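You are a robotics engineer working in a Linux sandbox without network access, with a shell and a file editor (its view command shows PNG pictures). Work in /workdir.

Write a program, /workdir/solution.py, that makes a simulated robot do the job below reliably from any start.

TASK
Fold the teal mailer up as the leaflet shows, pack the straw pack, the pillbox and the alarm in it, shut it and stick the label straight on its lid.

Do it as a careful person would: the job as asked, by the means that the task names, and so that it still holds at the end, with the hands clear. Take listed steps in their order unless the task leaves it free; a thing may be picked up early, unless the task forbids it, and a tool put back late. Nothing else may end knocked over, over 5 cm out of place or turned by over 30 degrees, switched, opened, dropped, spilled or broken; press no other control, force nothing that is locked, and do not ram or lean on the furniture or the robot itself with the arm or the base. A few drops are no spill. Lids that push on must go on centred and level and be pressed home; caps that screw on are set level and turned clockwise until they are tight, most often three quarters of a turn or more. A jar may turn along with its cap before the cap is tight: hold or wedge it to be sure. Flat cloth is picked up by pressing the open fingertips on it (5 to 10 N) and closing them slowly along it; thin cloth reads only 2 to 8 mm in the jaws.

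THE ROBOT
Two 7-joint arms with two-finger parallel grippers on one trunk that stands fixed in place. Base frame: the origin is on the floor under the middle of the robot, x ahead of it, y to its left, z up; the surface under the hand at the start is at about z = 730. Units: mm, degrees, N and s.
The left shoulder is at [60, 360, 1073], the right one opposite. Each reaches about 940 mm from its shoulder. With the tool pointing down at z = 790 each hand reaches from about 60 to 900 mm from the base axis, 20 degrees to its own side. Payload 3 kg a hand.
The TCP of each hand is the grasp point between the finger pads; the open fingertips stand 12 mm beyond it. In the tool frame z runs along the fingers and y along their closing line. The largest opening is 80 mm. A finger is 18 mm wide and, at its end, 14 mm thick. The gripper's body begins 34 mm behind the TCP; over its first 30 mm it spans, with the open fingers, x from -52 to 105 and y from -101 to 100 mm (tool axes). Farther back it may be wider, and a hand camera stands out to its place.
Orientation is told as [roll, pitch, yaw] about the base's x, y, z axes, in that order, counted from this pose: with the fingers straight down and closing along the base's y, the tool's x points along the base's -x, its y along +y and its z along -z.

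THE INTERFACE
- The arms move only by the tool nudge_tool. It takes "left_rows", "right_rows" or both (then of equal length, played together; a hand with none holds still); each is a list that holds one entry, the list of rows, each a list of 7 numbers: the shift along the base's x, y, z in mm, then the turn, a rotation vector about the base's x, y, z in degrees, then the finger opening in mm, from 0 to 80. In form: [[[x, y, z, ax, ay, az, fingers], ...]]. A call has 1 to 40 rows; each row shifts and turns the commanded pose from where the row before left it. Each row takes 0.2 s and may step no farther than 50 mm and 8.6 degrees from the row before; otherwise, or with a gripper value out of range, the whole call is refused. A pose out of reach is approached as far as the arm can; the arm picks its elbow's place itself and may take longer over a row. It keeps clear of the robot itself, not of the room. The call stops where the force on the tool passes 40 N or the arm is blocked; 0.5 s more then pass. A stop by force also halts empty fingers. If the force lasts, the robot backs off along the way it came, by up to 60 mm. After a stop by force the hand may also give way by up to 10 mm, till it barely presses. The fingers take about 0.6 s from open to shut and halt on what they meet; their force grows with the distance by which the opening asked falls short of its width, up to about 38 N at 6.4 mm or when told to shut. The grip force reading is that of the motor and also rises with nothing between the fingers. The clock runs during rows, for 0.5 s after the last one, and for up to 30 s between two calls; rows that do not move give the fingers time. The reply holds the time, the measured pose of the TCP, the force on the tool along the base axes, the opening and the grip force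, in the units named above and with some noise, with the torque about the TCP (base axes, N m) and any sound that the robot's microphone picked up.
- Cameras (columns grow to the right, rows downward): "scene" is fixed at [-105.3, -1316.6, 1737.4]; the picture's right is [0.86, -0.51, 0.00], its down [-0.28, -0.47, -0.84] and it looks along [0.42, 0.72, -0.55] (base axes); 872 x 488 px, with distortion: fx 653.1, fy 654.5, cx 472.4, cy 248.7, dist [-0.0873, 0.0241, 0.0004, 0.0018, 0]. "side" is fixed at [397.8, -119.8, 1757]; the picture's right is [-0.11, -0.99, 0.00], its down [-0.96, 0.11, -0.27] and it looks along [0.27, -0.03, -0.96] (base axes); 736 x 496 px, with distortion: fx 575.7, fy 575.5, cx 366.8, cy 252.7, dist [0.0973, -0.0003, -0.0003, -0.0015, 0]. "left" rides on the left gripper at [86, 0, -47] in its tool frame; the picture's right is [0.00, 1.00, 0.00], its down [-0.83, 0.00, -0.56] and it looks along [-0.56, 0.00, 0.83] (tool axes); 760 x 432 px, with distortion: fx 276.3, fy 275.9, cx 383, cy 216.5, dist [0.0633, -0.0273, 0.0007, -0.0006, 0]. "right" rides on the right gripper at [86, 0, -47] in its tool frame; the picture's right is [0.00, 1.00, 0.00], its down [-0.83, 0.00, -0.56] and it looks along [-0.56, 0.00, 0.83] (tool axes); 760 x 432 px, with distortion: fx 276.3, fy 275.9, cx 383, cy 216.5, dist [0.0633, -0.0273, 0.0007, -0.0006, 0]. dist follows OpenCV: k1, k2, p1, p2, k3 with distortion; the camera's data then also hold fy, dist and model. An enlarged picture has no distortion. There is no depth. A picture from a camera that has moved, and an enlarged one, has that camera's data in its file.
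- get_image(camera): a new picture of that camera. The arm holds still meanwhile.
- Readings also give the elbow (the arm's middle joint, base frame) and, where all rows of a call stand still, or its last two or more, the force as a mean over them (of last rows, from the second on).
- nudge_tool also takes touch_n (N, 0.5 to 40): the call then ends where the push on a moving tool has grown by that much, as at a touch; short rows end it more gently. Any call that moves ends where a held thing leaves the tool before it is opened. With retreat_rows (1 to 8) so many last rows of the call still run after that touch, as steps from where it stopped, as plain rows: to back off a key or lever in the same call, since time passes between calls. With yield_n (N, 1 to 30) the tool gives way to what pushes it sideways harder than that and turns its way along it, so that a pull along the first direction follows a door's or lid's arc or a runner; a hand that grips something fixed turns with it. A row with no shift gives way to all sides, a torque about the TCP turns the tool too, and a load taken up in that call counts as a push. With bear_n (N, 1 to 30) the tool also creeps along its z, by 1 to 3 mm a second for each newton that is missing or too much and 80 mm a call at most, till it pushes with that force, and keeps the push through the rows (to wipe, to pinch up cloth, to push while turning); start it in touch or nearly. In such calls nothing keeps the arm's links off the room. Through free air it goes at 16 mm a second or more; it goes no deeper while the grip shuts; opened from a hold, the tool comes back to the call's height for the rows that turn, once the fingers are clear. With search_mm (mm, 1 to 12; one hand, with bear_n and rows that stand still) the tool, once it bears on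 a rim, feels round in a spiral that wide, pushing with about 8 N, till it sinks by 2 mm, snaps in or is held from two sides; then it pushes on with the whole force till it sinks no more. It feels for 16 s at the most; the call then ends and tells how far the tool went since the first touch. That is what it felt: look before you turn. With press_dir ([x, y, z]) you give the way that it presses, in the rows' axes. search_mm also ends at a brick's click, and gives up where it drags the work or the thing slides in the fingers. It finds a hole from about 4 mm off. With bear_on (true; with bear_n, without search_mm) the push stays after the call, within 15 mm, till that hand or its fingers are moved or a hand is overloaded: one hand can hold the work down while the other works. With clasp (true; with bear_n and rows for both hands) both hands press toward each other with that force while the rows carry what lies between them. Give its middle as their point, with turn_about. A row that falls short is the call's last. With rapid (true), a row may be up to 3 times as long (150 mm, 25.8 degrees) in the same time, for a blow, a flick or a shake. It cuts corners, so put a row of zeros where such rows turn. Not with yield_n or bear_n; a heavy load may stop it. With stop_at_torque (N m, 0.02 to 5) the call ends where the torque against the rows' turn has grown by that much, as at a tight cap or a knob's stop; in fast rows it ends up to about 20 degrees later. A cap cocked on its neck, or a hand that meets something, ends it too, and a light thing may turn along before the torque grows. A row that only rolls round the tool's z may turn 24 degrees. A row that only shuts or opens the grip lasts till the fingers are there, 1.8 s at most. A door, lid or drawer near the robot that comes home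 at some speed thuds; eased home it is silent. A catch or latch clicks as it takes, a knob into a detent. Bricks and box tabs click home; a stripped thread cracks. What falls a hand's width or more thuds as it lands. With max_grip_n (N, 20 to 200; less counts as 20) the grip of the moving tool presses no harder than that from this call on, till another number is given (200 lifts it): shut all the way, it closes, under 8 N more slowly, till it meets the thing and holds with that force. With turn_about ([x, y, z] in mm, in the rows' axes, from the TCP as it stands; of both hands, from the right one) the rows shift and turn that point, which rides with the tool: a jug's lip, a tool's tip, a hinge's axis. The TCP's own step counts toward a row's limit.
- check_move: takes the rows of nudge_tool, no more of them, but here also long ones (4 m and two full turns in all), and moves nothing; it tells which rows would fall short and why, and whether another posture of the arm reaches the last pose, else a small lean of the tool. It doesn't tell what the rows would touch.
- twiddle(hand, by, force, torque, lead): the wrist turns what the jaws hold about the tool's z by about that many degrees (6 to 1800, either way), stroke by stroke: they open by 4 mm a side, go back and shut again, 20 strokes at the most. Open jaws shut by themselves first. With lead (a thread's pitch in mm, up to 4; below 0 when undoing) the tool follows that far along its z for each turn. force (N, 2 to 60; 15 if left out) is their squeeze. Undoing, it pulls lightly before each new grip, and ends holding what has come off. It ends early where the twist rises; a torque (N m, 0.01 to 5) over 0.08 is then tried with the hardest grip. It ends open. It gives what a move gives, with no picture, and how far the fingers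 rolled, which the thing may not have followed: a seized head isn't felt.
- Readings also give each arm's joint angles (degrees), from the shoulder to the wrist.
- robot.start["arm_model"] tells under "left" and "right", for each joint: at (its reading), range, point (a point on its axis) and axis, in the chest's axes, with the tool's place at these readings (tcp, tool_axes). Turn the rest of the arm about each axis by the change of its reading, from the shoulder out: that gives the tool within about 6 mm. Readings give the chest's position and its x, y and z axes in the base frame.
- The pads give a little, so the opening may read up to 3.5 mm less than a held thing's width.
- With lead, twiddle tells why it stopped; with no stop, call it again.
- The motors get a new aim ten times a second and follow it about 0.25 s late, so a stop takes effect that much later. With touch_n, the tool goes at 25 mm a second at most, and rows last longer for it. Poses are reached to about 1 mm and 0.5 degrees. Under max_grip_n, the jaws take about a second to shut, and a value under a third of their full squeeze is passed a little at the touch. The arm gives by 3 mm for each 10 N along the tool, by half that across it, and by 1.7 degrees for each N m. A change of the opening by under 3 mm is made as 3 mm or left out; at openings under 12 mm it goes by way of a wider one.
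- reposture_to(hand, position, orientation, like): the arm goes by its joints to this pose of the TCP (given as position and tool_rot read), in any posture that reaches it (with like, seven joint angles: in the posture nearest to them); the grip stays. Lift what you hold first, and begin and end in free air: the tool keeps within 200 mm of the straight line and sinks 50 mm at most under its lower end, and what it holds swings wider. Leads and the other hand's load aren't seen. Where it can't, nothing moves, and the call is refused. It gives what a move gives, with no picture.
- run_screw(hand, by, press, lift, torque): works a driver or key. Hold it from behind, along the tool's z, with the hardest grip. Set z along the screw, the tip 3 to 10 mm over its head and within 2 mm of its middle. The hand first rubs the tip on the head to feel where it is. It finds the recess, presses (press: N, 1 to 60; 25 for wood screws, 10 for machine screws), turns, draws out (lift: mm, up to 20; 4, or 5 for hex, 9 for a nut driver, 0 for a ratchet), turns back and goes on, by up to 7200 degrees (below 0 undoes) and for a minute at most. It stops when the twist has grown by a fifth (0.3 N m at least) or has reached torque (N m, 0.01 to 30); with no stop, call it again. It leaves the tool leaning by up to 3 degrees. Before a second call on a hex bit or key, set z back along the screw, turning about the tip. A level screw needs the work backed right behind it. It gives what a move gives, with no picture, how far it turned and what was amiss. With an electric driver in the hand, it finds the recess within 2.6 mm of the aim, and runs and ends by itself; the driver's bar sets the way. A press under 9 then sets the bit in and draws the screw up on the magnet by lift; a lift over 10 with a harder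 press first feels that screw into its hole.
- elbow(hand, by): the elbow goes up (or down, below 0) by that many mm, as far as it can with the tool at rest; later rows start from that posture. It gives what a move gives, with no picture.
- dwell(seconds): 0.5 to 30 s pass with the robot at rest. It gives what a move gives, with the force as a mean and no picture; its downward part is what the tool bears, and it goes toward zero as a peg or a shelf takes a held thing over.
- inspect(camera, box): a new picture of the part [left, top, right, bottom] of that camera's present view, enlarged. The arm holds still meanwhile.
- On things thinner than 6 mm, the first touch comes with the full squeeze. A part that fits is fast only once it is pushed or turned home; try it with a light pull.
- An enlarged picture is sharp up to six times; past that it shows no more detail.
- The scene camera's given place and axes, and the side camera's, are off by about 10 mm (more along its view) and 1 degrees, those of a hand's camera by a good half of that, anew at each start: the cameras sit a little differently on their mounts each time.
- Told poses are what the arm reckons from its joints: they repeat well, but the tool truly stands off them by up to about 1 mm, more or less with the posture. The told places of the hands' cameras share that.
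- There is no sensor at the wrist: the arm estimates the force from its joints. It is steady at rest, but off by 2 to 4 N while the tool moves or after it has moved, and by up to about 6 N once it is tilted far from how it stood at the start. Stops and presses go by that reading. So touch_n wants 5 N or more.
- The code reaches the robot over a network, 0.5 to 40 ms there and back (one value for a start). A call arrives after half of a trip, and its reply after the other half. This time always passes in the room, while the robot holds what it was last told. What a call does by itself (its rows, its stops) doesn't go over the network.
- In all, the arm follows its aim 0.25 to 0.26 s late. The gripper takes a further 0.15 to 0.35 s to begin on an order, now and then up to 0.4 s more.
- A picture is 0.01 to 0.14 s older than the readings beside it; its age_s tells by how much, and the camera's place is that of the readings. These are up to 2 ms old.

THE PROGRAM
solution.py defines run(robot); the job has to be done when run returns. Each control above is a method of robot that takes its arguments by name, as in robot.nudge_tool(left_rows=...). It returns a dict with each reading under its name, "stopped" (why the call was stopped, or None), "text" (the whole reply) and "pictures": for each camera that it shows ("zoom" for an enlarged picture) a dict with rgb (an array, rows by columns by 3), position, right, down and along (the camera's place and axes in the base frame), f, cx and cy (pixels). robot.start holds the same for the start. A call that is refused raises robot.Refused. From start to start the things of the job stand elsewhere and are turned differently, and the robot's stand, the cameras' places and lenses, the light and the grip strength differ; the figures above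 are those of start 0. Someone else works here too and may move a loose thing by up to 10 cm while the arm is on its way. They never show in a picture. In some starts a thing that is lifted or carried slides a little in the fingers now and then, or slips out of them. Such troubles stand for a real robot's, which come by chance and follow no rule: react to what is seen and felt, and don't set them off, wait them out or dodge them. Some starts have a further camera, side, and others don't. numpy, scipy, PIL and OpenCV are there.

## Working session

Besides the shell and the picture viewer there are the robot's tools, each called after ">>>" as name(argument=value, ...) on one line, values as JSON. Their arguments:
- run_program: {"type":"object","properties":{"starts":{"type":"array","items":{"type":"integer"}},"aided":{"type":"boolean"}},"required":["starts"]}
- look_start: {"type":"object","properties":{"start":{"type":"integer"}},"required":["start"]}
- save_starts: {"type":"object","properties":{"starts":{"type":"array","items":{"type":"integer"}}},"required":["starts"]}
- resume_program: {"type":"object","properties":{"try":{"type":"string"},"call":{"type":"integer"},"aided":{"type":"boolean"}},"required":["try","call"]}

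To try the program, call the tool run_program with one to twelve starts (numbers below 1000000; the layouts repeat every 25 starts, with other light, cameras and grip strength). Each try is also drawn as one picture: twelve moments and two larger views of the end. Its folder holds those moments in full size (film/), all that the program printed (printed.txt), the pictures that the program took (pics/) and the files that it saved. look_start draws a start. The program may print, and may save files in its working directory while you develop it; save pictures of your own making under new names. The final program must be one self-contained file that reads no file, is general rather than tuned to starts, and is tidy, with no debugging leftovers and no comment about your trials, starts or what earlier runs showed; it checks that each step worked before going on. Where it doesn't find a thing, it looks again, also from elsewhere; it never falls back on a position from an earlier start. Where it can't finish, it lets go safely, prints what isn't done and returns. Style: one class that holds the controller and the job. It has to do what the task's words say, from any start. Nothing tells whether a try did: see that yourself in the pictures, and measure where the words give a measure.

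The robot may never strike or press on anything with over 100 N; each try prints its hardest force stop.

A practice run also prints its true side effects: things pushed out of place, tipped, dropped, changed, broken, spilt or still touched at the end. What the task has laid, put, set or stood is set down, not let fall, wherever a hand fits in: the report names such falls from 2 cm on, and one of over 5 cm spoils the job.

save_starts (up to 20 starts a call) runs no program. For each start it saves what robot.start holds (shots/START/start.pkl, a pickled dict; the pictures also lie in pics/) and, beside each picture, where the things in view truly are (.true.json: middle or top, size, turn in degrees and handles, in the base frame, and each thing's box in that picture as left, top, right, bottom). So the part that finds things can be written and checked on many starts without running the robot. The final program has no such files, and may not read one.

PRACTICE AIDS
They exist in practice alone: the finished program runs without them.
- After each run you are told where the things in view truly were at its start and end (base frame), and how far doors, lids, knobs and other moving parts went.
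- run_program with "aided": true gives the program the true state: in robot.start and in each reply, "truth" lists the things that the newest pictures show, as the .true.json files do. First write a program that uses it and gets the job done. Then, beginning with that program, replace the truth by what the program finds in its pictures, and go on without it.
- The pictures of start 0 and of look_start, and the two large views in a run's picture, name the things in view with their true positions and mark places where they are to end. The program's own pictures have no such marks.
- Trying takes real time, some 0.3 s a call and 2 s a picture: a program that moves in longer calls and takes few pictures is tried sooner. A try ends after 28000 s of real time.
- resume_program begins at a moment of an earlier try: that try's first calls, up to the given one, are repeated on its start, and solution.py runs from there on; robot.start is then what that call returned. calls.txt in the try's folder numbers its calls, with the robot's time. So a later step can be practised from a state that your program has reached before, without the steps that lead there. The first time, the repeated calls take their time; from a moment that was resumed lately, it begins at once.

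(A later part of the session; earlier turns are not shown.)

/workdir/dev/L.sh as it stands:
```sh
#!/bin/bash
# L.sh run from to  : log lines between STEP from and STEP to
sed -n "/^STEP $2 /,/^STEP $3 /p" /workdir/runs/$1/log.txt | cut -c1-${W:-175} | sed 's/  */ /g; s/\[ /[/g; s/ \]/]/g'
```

View /workdir/dev/m.png

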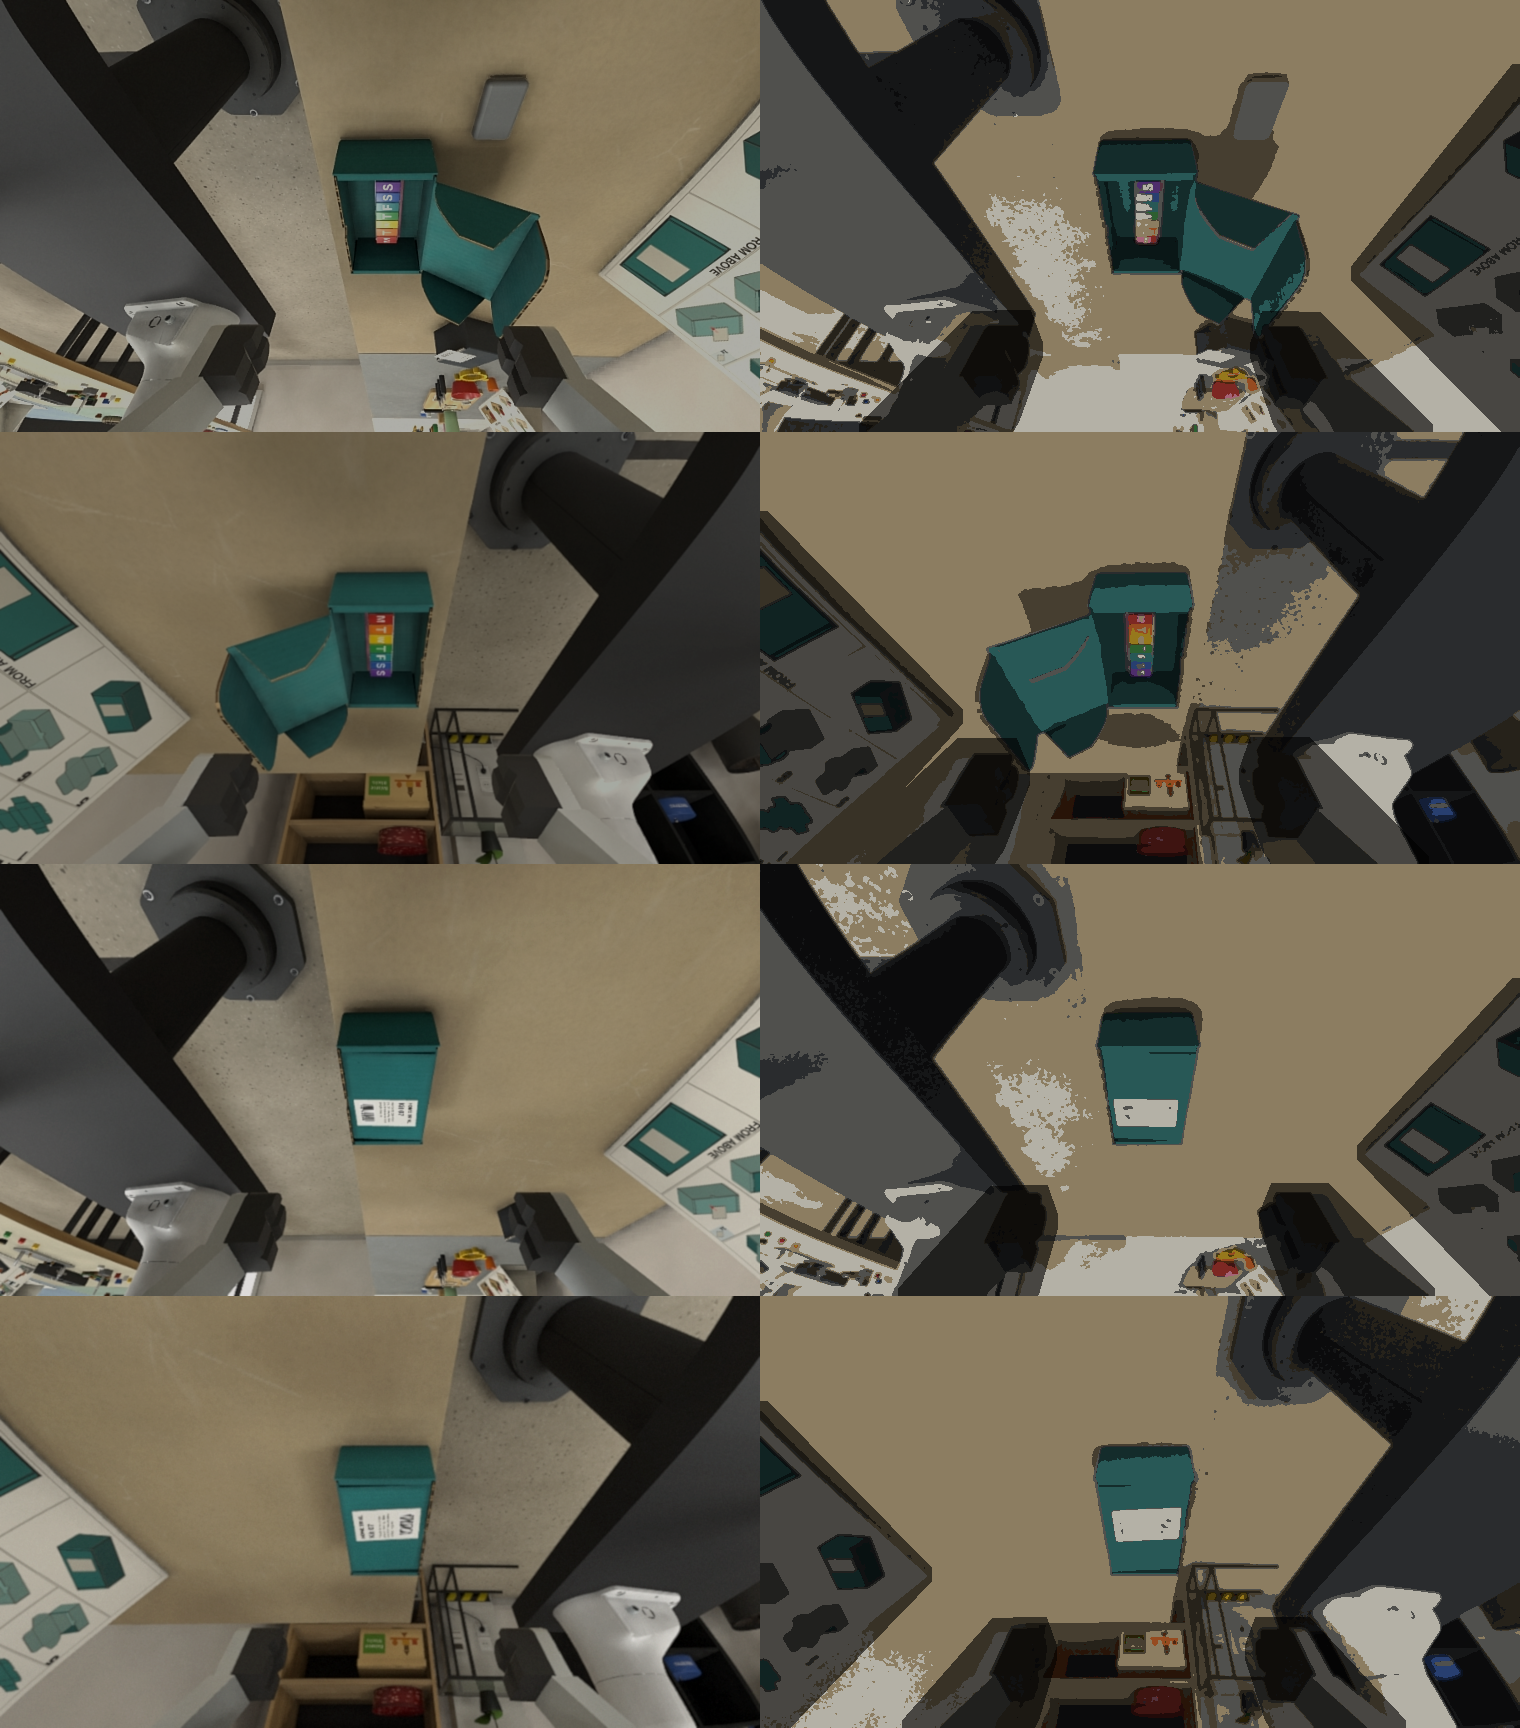

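View /workdir/dev/m2.png

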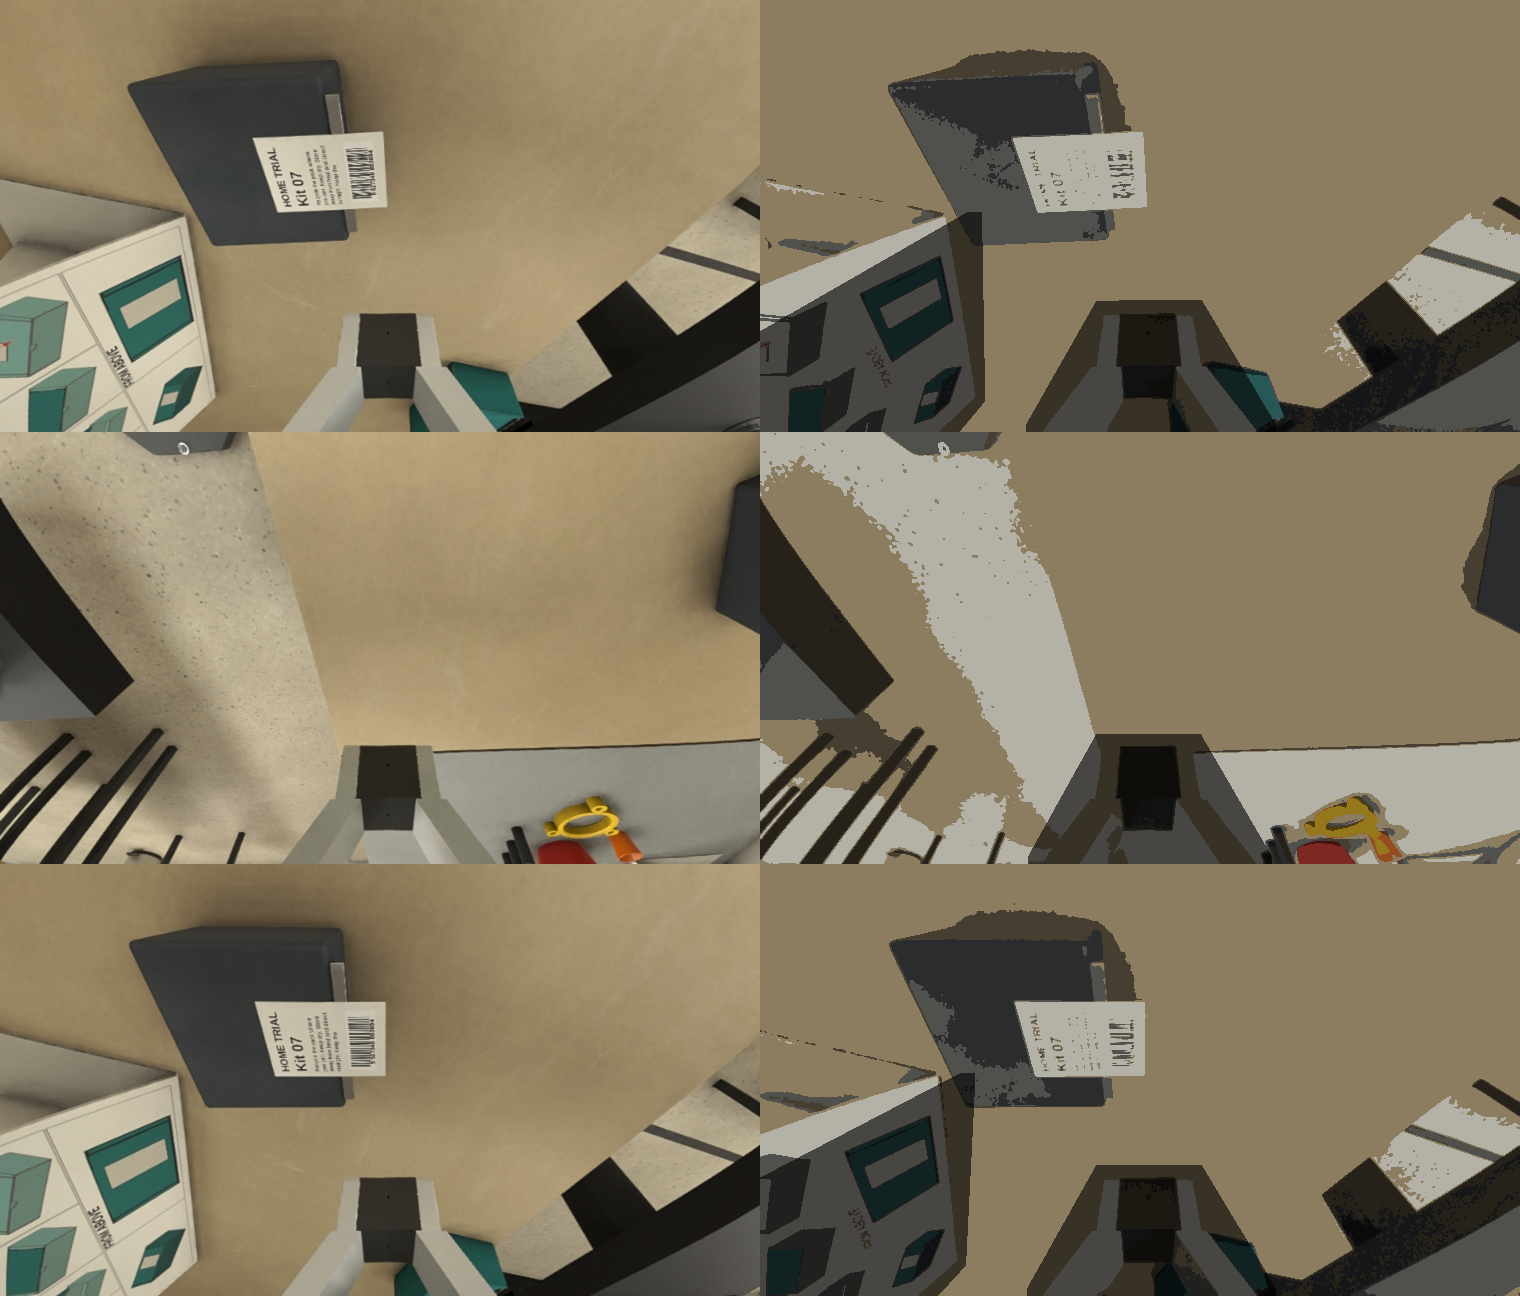

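```bash
cd /workdir; grep -H -B1 -A4 "held thing left" runs/0[789]*/log.txt | grep -E "left the tool|packed|INTERR|park" | sed 's/  */ /g; s/the commanded pose.*//' | cut -c1-190 | head -60; W=200 dev/L.sh 093_start414 15 16;  W=200 dev/L.sh 093_start424 2 3 | grep -v "^ z"; W=200 dev/L.sh 093_start424 13 14 | head -20
```

```text
runs/070_start1/log.txt: STOP call 312 stopped in row 10 (left hand): the held thing left the tool; 
runs/070_start1/log.txt- INTERRUPTED the inner wall does not come down ['in_place:1889', 'roll:1990']
runs/070_start12/log.txt: STOP call 420 stopped in row 10 (left hand): the held thing left the tool; 
runs/070_start12/log.txt- INTERRUPTED the inner wall does not come down ['in_place:1889', 'roll:1990']
runs/070_start12/log.txt: STOP call 440 stopped in row 10 (left hand): the held thing left the tool; 
runs/070_start12/log.txt- INTERRUPTED the inner wall does not come down ['in_place:1889', 'roll:1990']
runs/077_start1/log.txt: STOP call 457 stopped in row 5 (left hand): the held thing left the tool; 
runs/077_start12/log.txt: STOP call 789 stopped in row 5 (left hand): the held thing left the tool; 
runs/077_start7/log.txt: STOP call 430 stopped in row 12 (left hand): the held thing left the tool; 
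runs/077_start7/log.txt- INTERRUPTED the item slipped out of the fingers ['in_place:1914', 'pack:1806', 'check_hold:1765']
runs/077_start7/log.txt: STOP call 483 stopped in row 6 (left hand): the held thing left the tool; 
runs/078_start0/log.txt: STOP call 505 stopped in row 5 (left hand): the held thing left the tool; 
runs/078_start23/log.txt- park pillbox [699.2 303. 12. ] -> [698. 259. 90.]
runs/078_start23/log.txt: STOP call 56 stopped in row 5 (left hand): the held thing left the tool; 
runs/078_start23/log.txt- INTERRUPTED the item slipped out of the fingers ['park:1793', 'set_down:1784', 'check_hold:1770']
runs/078_start23/log.txt: STOP call 481 stopped in row 3 (left hand): the held thing left the tool; 
runs/078_start23/log.txt: STOP call 553 stopped in row 4 (left hand): the held thing left the tool; 
runs/078_start3/log.txt: STOP call 462 stopped in row 5 (left hand): the held thing left the tool; 
runs/078_start4/log.txt: STOP call 465 stopped in row 5 (left hand): the held thing left the tool; 
runs/079_start10/log.txt: STOP call 541 stopped in row 5 (left hand): the held thing left the tool; 
runs/079_start11/log.txt: STOP call 466 stopped in row 4 (left hand): the held thing left the tool; 
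runs/079_start13/log.txt: STOP call 439 stopped in row 16 (left hand): the held thing left the tool; 
runs/079_start13/log.txt- INTERRUPTED the item slipped out of the fingers ['in_place:1953', 'pack:1846', 'check_hold:1796']
runs/079_start13/log.txt: STOP call 520 stopped in row 4 (left hand): the held thing left the tool; 
runs/079_start15/log.txt: STOP call 397 stopped in row 12 (left hand): the held thing left the tool; 
runs/079_start15/log.txt- INTERRUPTED the item slipped out of the fingers ['in_place:1953', 'pack:1846', 'check_hold:1796']
runs/079_start17/log.txt: STOP call 450 stopped in row 3 (left hand): the held thing left the tool; 
runs/079_start17/log.txt- INTERRUPTED the item slipped out of the fingers ['in_place:1953', 'pack:1846', 'check_hold:1796']
runs/079_start17/log.txt: STOP call 518 stopped in row 5 (left hand): the held thing left the tool; 
runs/079_start18/log.txt: STOP call 473 stopped in row 5 (left hand): the held thing left the tool; 
runs/079_start2/log.txt: STOP call 495 stopped in row 5 (left hand): the held thing left the tool; 
runs/085_start14/log.txt: STOP call 488 stopped in row 5 (left hand): the held thing left the tool; 
runs/085_start16/log.txt: STOP call 625 stopped in row 6 (left hand): the held thing left the tool; 
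runs/085_start19/log.txt: STOP call 400 stopped in row 16 (left hand): the held thing left the tool; 
runs/085_start19/log.txt- INTERRUPTED the item slipped out of the fingers ['in_place:1955', 'pack:1848', 'check_hold:1798']
runs/085_start19/log.txt: STOP call 503 stopped in row 5 (left hand): the held thing left the tool; 
runs/085_start20/log.txt: STOP call 135 stopped in row 8 (right hand): the held thing left the tool; 
runs/085_start20/log.txt- INTERRUPTED stopped in row 27 (right hand): the force on the tool passed its limit at 49 N (the readings are fro ['action:1996', 'move:1075']
runs/085_start20/log.txt: STOP call 509 stopped in row 15 (left hand): the held thing left the tool; 
runs/085_start20/log.txt- INTERRUPTED the item slipped out of the fingers ['in_place:1955', 'pack:1848', 'check_hold:1798']
runs/085_start20/log.txt: STOP call 572 stopped in row 5 (left hand): the held thing left the tool; 
runs/085_start21/log.txt: STOP call 448 stopped in row 5 (left hand): the held thing left the tool; 
runs/085_start22/log.txt: STOP call 529 stopped in row 5 (left hand): the held thing left the tool; 
runs/087_start19/log.txt: STOP call 480 stopped in row 5 (left hand): the held thing left the tool; 
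runs/087_start206/log.txt: STOP call 491 stopped in row 4 (left hand): the held thing left the tool; 
runs/087_start208/log.txt: STOP call 458 stopped in row 5 (left hand): the held thing left the tool; 
runs/087_start211/log.txt: STOP call 466 stopped in row 5 (left hand): the held thing left the tool; 
runs/087_start213/log.txt: STOP call 477 stopped in row 5 (left hand): the held thing left the tool; 
runs/087_start217/log.txt: STOP call 487 stopped in row 5 (left hand): the held thing left the tool; 
runs/087_start223/log.txt: STOP call 431 stopped in row 20 (left hand): the held thing left the tool; 
runs/087_start223/log.txt- INTERRUPTED the item slipped out of the fingers ['in_place:1965', 'pack:1858', 'check_hold:1808']
runs/087_start223/log.txt: STOP call 539 stopped in row 6 (left hand): the held thing left the tool; 
runs/092_start209/log.txt: STOP call 504 stopped in row 5 (left hand): the held thing left the tool; 
runs/092_start302/log.txt- park straw pack [553. 354. 20.8] -> [598. 384. 90.]
runs/092_start302/log.txt: STOP call 27 stopped in row 5 (left hand): the held thing left the tool; 
runs/092_start302/log.txt- INTERRUPTED the item slipped out of the fingers ['park:1836', 'set_down:1818', 'check_hold:1804']
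runs/092_start302/log.txt- park alarm [862. 4. 115.] -> [688. 309. 270.]
runs/092_start302/log.txt: STOP call 60 stopped in row 4 (left hand): the held thing left the tool; 
runs/092_start302/log.txt- INTERRUPTED the item slipped out of the fingers ['park:1836', 'set_down:1818', 'check_hold:1804']
runs/092_start303/log.txt: STOP call 480 stopped in row 5 (left hand): the held thing left the tool; 
STEP 15 pack the alarm call 440 t 972.8
 find alarm 1 [536. 432. 4.] err [-2. -1. 5.]
 find alarm 1 [534. 430.8 -0.5] err [-4. -2.2 0.5]
 feel c449 l[-369 36 9] e[0 1 0] F[2 -1 2] g58/0 [0.5 0.6 0.2] 
 feel c451 l[-369 36 21] e[0 1 1] F[1 -2 -1] g39/20 [0.5 0.6 0.2] 
 STOP call 452 stopped in row 4 (left hand): the held thing left the tool; the commanded pose is now the measured one
 INTERRUPTED the item slipped out of the fingers ['in_place:2022', 'pack:1911', 'check_hold:1855']
 at c453 l[0 -29 130] e[0 1 0] F[1 -1 -1] g0/14 [0.5 0.6 0.4] 
 look c457 t999 [498.8 60.8 -89.9] err [0.3 0.7 0.2] share 0.95 fw 91/90 bw 90/90 l -61/-61 tf 70/69 rlw 95/93 llw 95/93 cpu 1
 find alarm 4 [541.5 428. 16.] err [1.5 -1. 2.]
 packed alarm False (array([-368.1, 41.9, 7.]), np.float64(-76.10711066548642), 0)
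 find alarm 1 [543. 429.5 13.8] err [3. 0.5 -0.2]
 find alarm 1 [542. 431. 16.] err [2. 2. 2.]
 feel c474 l[-370 44 7] e[0 0 -1] F[0 -2 2] g58/0 [0.3 0.7 0.2] 
 feel c476 l[-370 44 19] e[0 0 -1] F[-1 0 0] g39/20 [0.3 0.7 0.2] 
 held alarm [5.6 0.2 -0.8] (array([-2.4, 0.3, 11.9]), array([0. , 0. , 8.3]), -91.0, 6)
 approach c480 l[-1 2 70] e[-1 -1 -1] F[0 -1 0] g39/20 [0.3 0.7 0.3] 
 feel c481 l[-1 2 45] e[-1 -1 -1] F[0 0 0] g39/20 [0.3 0.7 0.3] 
 leave c483 l[0 -41 169] e[0 -1 -1] F[0 0 1] g45/0 [0.3 0.7 0.4] 
 look c487 t1039 [498.7 61. -89.9] err [0.5 0.8 0.2] share 0.94 fw 91/90 bw 90/90 l -61/-61 tf 71/69 rlw 95/93 llw 95/93 cpu 1
 packed alarm True (array([2. , 1.3, 42.]), np.float64(-0.14847048882019465), 0)
STEP 16 raise the lid call 487 t 1038.8
STEP 2 raise the front wall call 70 t 146.9
 push [535.1 -168.3 -96.8] -> [450. 0. -90.]
 felt {'left': np.float64(0.3), 'right': np.float64(0.3)} [5.0, 10.3]
 pushed c84 l[-153 75 2] e[0 2 0] F[2 -1 -1] g0/16 r[154 -72 3] e[1 1 0] F[0 0 1] g0/16 [0.9 6.5 1.5] 
 look c89 t184 [454.7 -1.2 -88.4] err [-0.2 1.8 -0.] share 0.99 cpu 1
 feel c97 r F[2 -2 10] [-0.6 1.8 0.] 
 bear c98 r F[6 -6 26] [-0.6 2. 0.3] 
 approach c100 l[-58 -89 22] e[0 -1 1] F[-1 -1 2] g80/0 r F[5 -6 24] [-0.7 2.6 0.2] 
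 touch c101 l[-58 -72 7] e[0 -1 0] F[0 0 1] g80/0 r F[5 -5 23] [-0.7 2.6 0.2] 
 lift c102 l[-58 -13 55] e[0 -1 0] F[-1 1 1] g80/0 r F[2 -2 23] [-1.3 4.9 -0.6] 
 bend c103 l[-58 5 28] e[0 -1 0] F[-1 -1 1] g30/0 r F[2 -2 24] [-1.3 4.9 -0.6] 
 leave c105 l[-58 -53 100] e[0 -1 -1] F[0 1 -1] g30/0 r F[2 -2 23] [-1.3 4.9 -0.6] 
 look c110 t243 [457.5 -0.7 -89.1] err [-1.2 2. 0.] share 0.90 *fw -0/-0 cpu 1
 feel c115 r F[0 -3 11] [-0.8 2. 0.1] 
 bear c116 r F[3 -7 26] [-0.8 2. 0.1] 
 approach c118 l[-57 -88 21] e[1 0 0] F[0 0 3] g80/0 r F[3 -7 24] [-1. 2. 0.1] 
 touch c119 l[-57 -72 6] e[0 -1 0] F[0 -1 2] g80/0 r F[3 -6 24] [-1. 2. 0.1] 
 lift c120 l[-56 -12 55] e[2 0 0] F[1 -1 1] g80/0 r F[3 -2 24] [-1.9 6.3 -0.9] fw 6 
 bend c121 l[-56 6 27] e[2 0 -1] F[1 0 0] g30/0 r F[2 -2 24] [-1.9 6.1 -0.6] fw 6 
 leave c123 l[-56 -52 101] e[2 0 0] F[-2 1 0] g30/0 r F[1 -2 24] [-1.9 6.1 -0.6] fw 6 
 look c128 t295 [461.7 0.5 -90.1] err [-0.5 1.3 0.1] share 0.89 *fw 5/6 cpu 1
 feel c133 r F[1 -2 6] [-0.6 1.9 0.2] 
 bear c134 r F[5 -6 24] [-0.6 1.9 0.2] 
 approach c136 l[-58 -88 21] e[0 -1 0] F[-1 0 1] g80/0 r F[3 -5 24] [-0.8 1.8 0.3] 
 touch c137 l[-58 -71 6] e[0 0 0] F[0 1 1] g80/0 r F[3 -4 23] [-0.8 1.8 0.3] 
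 lift c138 l[-58 -12 56] e[0 0 0] F[1 -3 1] g80/0 r F[2 -2 24] [-2. 4.8 -0.7] fw 84 
 bend c139 l[-58 5 31] e[0 -1 3] F[-3 -8 11] g31/2 r F[1 -1 23] [-2. 5.6 -1.] rfe -13 fw 142 lfe -13 
 leave c141 l[-59 -52 100] e[-1 -1 -1] F[-2 0 2] g30/0 r F[1 -1 24] [-2. 5.6 -1.] rfe -7 fw 85 lfe -7 
 look c146 t347 [465.4 2.1 -91.3] err [-0.5 1.1 0.3] share 0.75 *fw 85/85 rfe 0/-7 lfe 0/-7 cpu 1
STEP 3 raise the back wall call 146 t 347.1
STEP 13 pack the straw pack call 472 t 1094.7
 find straw pack 1 [429.2 381.5 89.5] err [-0.8 0.5 -0.5]
 find straw pack 1 [429.2 381.2 89.8] err [-0.8 0.2 -0.2]
 feel c482 l[-382 -51 8] e[0 0 0] F[0 0 0] g54/0 [-0.3 1.8 0.2] 
 feel c484 l[-381 -51 19] e[1 0 -1] F[0 1 0] g35/20 [-0.3 1.8 0.2] 
 STOP call 485 stopped in row 5 (left hand): the held thing left the tool; the commanded pose is now the measured one
 INTERRUPTED the item slipped out of the fingers ['in_place:2022', 'pack:1911', 'check_hold:1855']
 at c486 l[0 -30 130] e[0 0 0] F[-1 0 1] g0/13 [-0.8 1.3 0.2] 
 look c490 t1124 [474.9 -0.5 -90.8] err [0.5 2.1 0.2] share 0.92 fw 90/90 bw 90/90 l -62/-62 tf 70/70 rlw 96/94 llw 96/94 cpu 0
 find straw pack 4 [414.5 382. 90.] err [-0.5 0. 0.]
 packed straw pack False (array([-381.6, -65.2, 8.]), np.float64(0.7952769385227327), 0)
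 find straw pack 1 [414. 382.5 89.8] err [-1. 0.5 -0.2]
 find straw pack 1 [413.8 382.2 90.] err [-1.2 0.2 0.]
 feel c507 l[-382 -67 8] e[0 0 0] F[0 1 1] g54/0 [0.1 1.8 0.3] 
 feel c509 l[-382 -67 19] e[0 -1 -1] F[-1 0 0] g35/19 [0.1 1.8 0.3] 
 held straw pack [0. 0.8 -1.5] (array([0.7, 0.2, 12.4]), array([0. , 0. , 12.3]), -91.0, 10)
 approach c513 l[0 2 51] e[0 -1 -1] F[1 0 2] g35/20 [0.3 1.9 0.2] 
 STOP call 514 stopped in row 7 (left hand): the force on the tool changed by as much as was asked; the commanded pose now lies on the row's line
 feel c514 l[0 2 26] e[0 0 0] F[-1 1 2] g35/20 [0.3 1.9 0.2] 
 leave c516 l[0 -39 170] e[0 1 0] F[-2 0 1] g41/0 [-0.9 -2.4 1.3] 
```

```bash
cd /workdir; ls; wc -l src/*.py; cat dev/show.py; cat dev/wrap.py
```

```text
__pycache__
dev
main.py
pics
runs
shots
solution.py
src
src_v1
start0
   386 src/a_head.py
   270 src/b_arm.py
   356 src/c_paths.py
   330 src/e_move.py
   288 src/f_see.py
   178 src/g_plan.py
   508 src/h_job.py
  2316 total
"""show.py name... : prints functions / constants of main.py"""
import sys,ast
src=open('/workdir/main.py').read(); L=src.split('\n')
for n in ast.walk(ast.parse(src)):
    names=[n.name] if isinstance(n,ast.FunctionDef) else [t.id for t in n.targets if isinstance(t,ast.Name)] if isinstance(n,ast.Assign) and n.col_offset==0 else []
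    if set(names)&set(sys.argv[1:]): print('\n'.join(L[n.lineno-1:n.end_lineno]))
import sys,pickle,time,traceback,numpy as np
sys.path.insert(0,'/workdir')
import main; from main import *
np.set_printoptions(precision=1,suppress=True,linewidth=220)
LOG=open('log.txt','w')
def log(*a):
    print(*a,file=LOG); LOG.flush()
class Proxy:
    def __init__(s,robot): s._r=robot; s.n=0; s.truth={}; s.fresh={}; s.start=robot.start; s.Refused=robot.Refused; s.pics=0; s.note(robot.start)
    def note(s,r):
        s.fresh={t['name']:t for t in r.get('truth') or []}; s.truth.update(s.fresh)
    def __getattr__(s,name):
        f=getattr(s._r,name)
        def g(**k):
            s.n+=1; r=f(**k); s.note(r)
            if r.get('stopped'): log('      STOP call',s.n,r['stopped'][:130])
            for key in r:
                if 'out of reach' in key: log('      SHORT call',s.n,key[:5],str(r[key])[:120])
            for l in r['text'].split('\n'):
                if any(w in l for w in('click','thud','crack','sound','heard')): log('      SOUND call',s.n,l[:120])
            return r
        return g
SHORT=lambda n:''.join(w[0] for w in n.split())
class Dev(MailerJob):
    def true_place(s):
        t=s.robot.truth; m=t.get('teal mailer')
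        if not m: return None
        f=s.robot.fresh
        K={'front wall':(0,-51.5),'back wall':(0,51.5),'left outer wall':(-93.3,0),'right outer wall':(93.3,0)}
        K={k:v for k,v in K.items() if 'pivot' in f.get('teal mailer '+k,{})}
        if len(K)<2: return np.array([*m['centre'][:2],m['yaw']],float)
        a=np.array(list(K.values()),float)@[1,1j]; b=np.array([f['teal mailer '+k]['pivot'][:2] for k in K],float)@[1,1j]
        y=np.degrees(np.angle(((b-b.mean())*np.conj(a-a.mean())).sum())); y=m['yaw']+np.clip(wrap(y-m['yaw']),-.5,.5)
        o=b.mean()-a.mean()*np.exp(1j*np.radians(y)); return np.array([o.real,o.imag,y])
    def true_fold(s,fresh=True): return {n[12:]:t['now'] for n,t in (s.robot.fresh if fresh else s.robot.truth).items() if 'now' in t and n.startswith('teal mailer ')}
    def perr(s):
        p=s.true_place()
        if p is None: return ''
        e=offset_to(s.place,p); return np.r_[placed((0,0,-s.place[2]),e[:2]),e[2]]
    def look(s,expected=()):
        s.seen={}; t0=time.process_time()
        try: super().look(expected)
        finally:
            T=s.true_fold(False)
            log('   look c%d t%.0f'%(s.robot.n,s.reading['t']),s.place,'err',s.perr(),'share %.2f'%s.share,' '.join('%s%s %.0f/%s'%('*'*(n in expected),SHORT(n),s.fold[n],'%.0f'%T[n] if n in T else '?') for n in s.fold if n in s.bent or abs(T.get(n,0)-s.fold[n])>4),'cpu %.0f'%(time.process_time()-t0))
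    def picture(s,hand):
        v=super().picture(hand); rec={k:getattr(s,k) for k in('mounts','gains','place','fold','leaflet','stack','things','edge')}
        rec.update(call=s.robot.n,hand=hand,eye=v['told eye'],reading={k:x for k,x in s.reading.items() if k not in('pictures','truth','text')},truth=dict(s.robot.truth),by=[f.name for f in traceback.extract_stack()[-7:-1]])
        pickle.dump(rec,open('views.pkl','ab')); return v
    def fit_mailer(s,*a,**k):
        s.share=super().fit_mailer(*a,**k); return s.share
    def touch_table(s,*h): super().touch_table(*h); log('      felt',{k:round(s.felt[k],1) for k in h},[s.reading[k+'_wrist_force'][2] for k in h])
    def trim_heights(s): log('      z',np.array([s.measured(h)[0][2]-TABLE-TIP-s.felt[h] for h in HANDS]),s.perr()); super().trim_heights()
    def find_thing(s,name,views,about=None):
        p=super().find_thing(name,views,about); t=s.robot.truth.get(name)
        if len(views)!=2: log('      find',name,len(views),p,'err',None if p is None or not t else offset_to((*t['centre'][:2],t['yaw']),p,360 if name=='label' else 180))
        elif p is not None and t and not near((*t['centre'][:2],t['yaw']),p,20,181): log('      WRONG',name,p,t['centre'])
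        return p
    def find_ear(s,ear):
        r=super().find_ear(ear); log('      ear',ear,r,s.true_fold(False).get(ear)); return r
    def find_held(s,col,views,hand,corners):
        r=super().find_held(col,views,hand,corners); name='label' if hand=='right' else s.load[0]; t=s.robot.truth.get(name); tcp,axes,_=s.measured(hand)
        log('      held',name,r,t and ((np.array(t['centre'])-tcp)@axes,corners.mean(0),t['yaw'],t['tilt'])); return r
    def status(s,tag,hands=HANDS):
        o,M=frame(s.place); T=s.true_fold(); out=[]
        for h in hands:
            tcp,ax,g=s.measured(h); F=np.array(s.reading[h+'_wrist_force'])@M
            if h==s.holder: out.append('%s F%s'%(h[0],F.round().astype(int)))
            elif tcp[2]<TABLE+TRAVEL-20: out.append('%s%s e%s F%s g%.0f/%.0f'%(h[0],((tcp+TIP*ax[:,2]-o)@M).round().astype(int),((tcp-s.aim[h][0])@M).round().astype(int),F.round().astype(int),g,s.reading[h+'_grasp_force']))
        gap=arm_gap(*[arm_balls(s.arms[h],s.joints(h)) for h in HANDS]); room=min(joint_room(s.arms[h],s.joints(h)) for h in HANDS)
        log('     ',tag,'c%d'%s.robot.n,*out,s.perr(),' '.join('%s %.0f'%(SHORT(n),v) for n,v in T.items() if abs(v-s.fold.get(n,0))>4),'GAP %.0f'%gap if gap<30 else '','ROOM %.0f'%room if room<6 else '')
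    def strokes(s,side,path,*names):
        for n in names: super().strokes(side,path,n); s.status(n)
    def approach(s,side,path): super().approach(side,path); s.status('approach')
    def bear(s,*a,**k): super().bear(*a,**k); s.status('bear')
    def pinch(s,*a): super().pinch(*a); s.status('pinch')
    def feel(s,*a,**k): r=super().feel(*a,**k); s.status('feel'); return r
    def reposture(s,h,goal,q):
        q0=s.joints(h); ok=super().reposture(h,goal,q); ok or log('      REFUSED posture',h,q0,q); m=np.abs(s.joints(h)-q).max(); m>15 and log('      posture',h,q0.round().astype(int),'->',q.round().astype(int),'miss %.0f'%m); return ok
    def choose_places(s): super().choose_places(); log('   plan edge',s.edge,s.left_edge,'leaflet',s.leaflet,'blank',s.place,'wall',s.wall_place,'tray',s.tray_place,'lid',s.lid_place)
    def push_blank(s,goal): log('   push',s.place,'->',goal); super().push_blank(goal); s.status('pushed')
    def set_down(s,name,place,*a): log('   park',name,s.things[name],'->',place); super().set_down(name,place,*a)
    def packed(s,name):
        r=super().packed(name); t=s.robot.truth.get(name); o,M=frame(s.place); log('   packed',name,r,t and ((np.array(t['centre'])-o)@M,wrap(t['yaw']-s.place[2],180),t['tilt'])); return r
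    def label_place(s):
        r=super().label_place(); t=s.robot.truth.get('label'); o,M=frame(s.place); log('   label',r,t and ((np.array(t['centre'])-o)@M,wrap(t['yaw']-s.place[2]),t['tilt'],t['foot_top_z'])); return r
    def attempt(s,action,*a):
        def act():
            try: action()
            except RuntimeError as e:
                log('   INTERRUPTED',str(e)[:100],[f'{f.name}:{f.lineno}' for f in traceback.extract_tb(e.__traceback__)[1:] if 'main' in f.filename]); s.status('at'); raise
        super().attempt(act,*a)
    def steps(s):
        out=[]
        for i,(what,f) in list(enumerate(super().steps()))[s.first:s.last]:
            def g(i=i,what=what,f=f):
                s.save(i); log('STEP',i,what,'call',s.robot.n,'t',s.reading['t'])
                try: f()
                except BaseException as e: log('FAILED',what,repr(e)[:200]); raise
                s.save(i+1)
            out.append((what,g))
        return out
    def save(s,i):
        d={k:v for k,v in s.__dict__.items() if k not in('robot','reading','views')}; d['calls']=s.robot.n; d['truth']=s.robot.truth
        pickle.dump(d,open('state_%02d.pkl'%i,'wb'))
def go(robot,first=0,last=99,state=None,cls=None):
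    p=Proxy(robot); cls=cls or Dev
    if state:
        d=pickle.load(open('/workdir/runs/%s/state_%02d.pkl'%(state,first),'rb')); j=cls.__new__(cls); j.__dict__.update(d); j.robot=p; j.reading=robot.start; p.n=d['calls']; p.truth={**d['truth'],**p.truth}; j.views=[]; j.pinching=j.pinching or {}
    else: j=cls(p)
    j.first,j.last=first,last; t=time.time()
    if last<99: print("(partial run: steps %d..%d only)"%(first,last-1))
    j.run(); log('END call',p.n,'t',j.reading['t'],'real %.0f'%(time.time()-t)); return j
```

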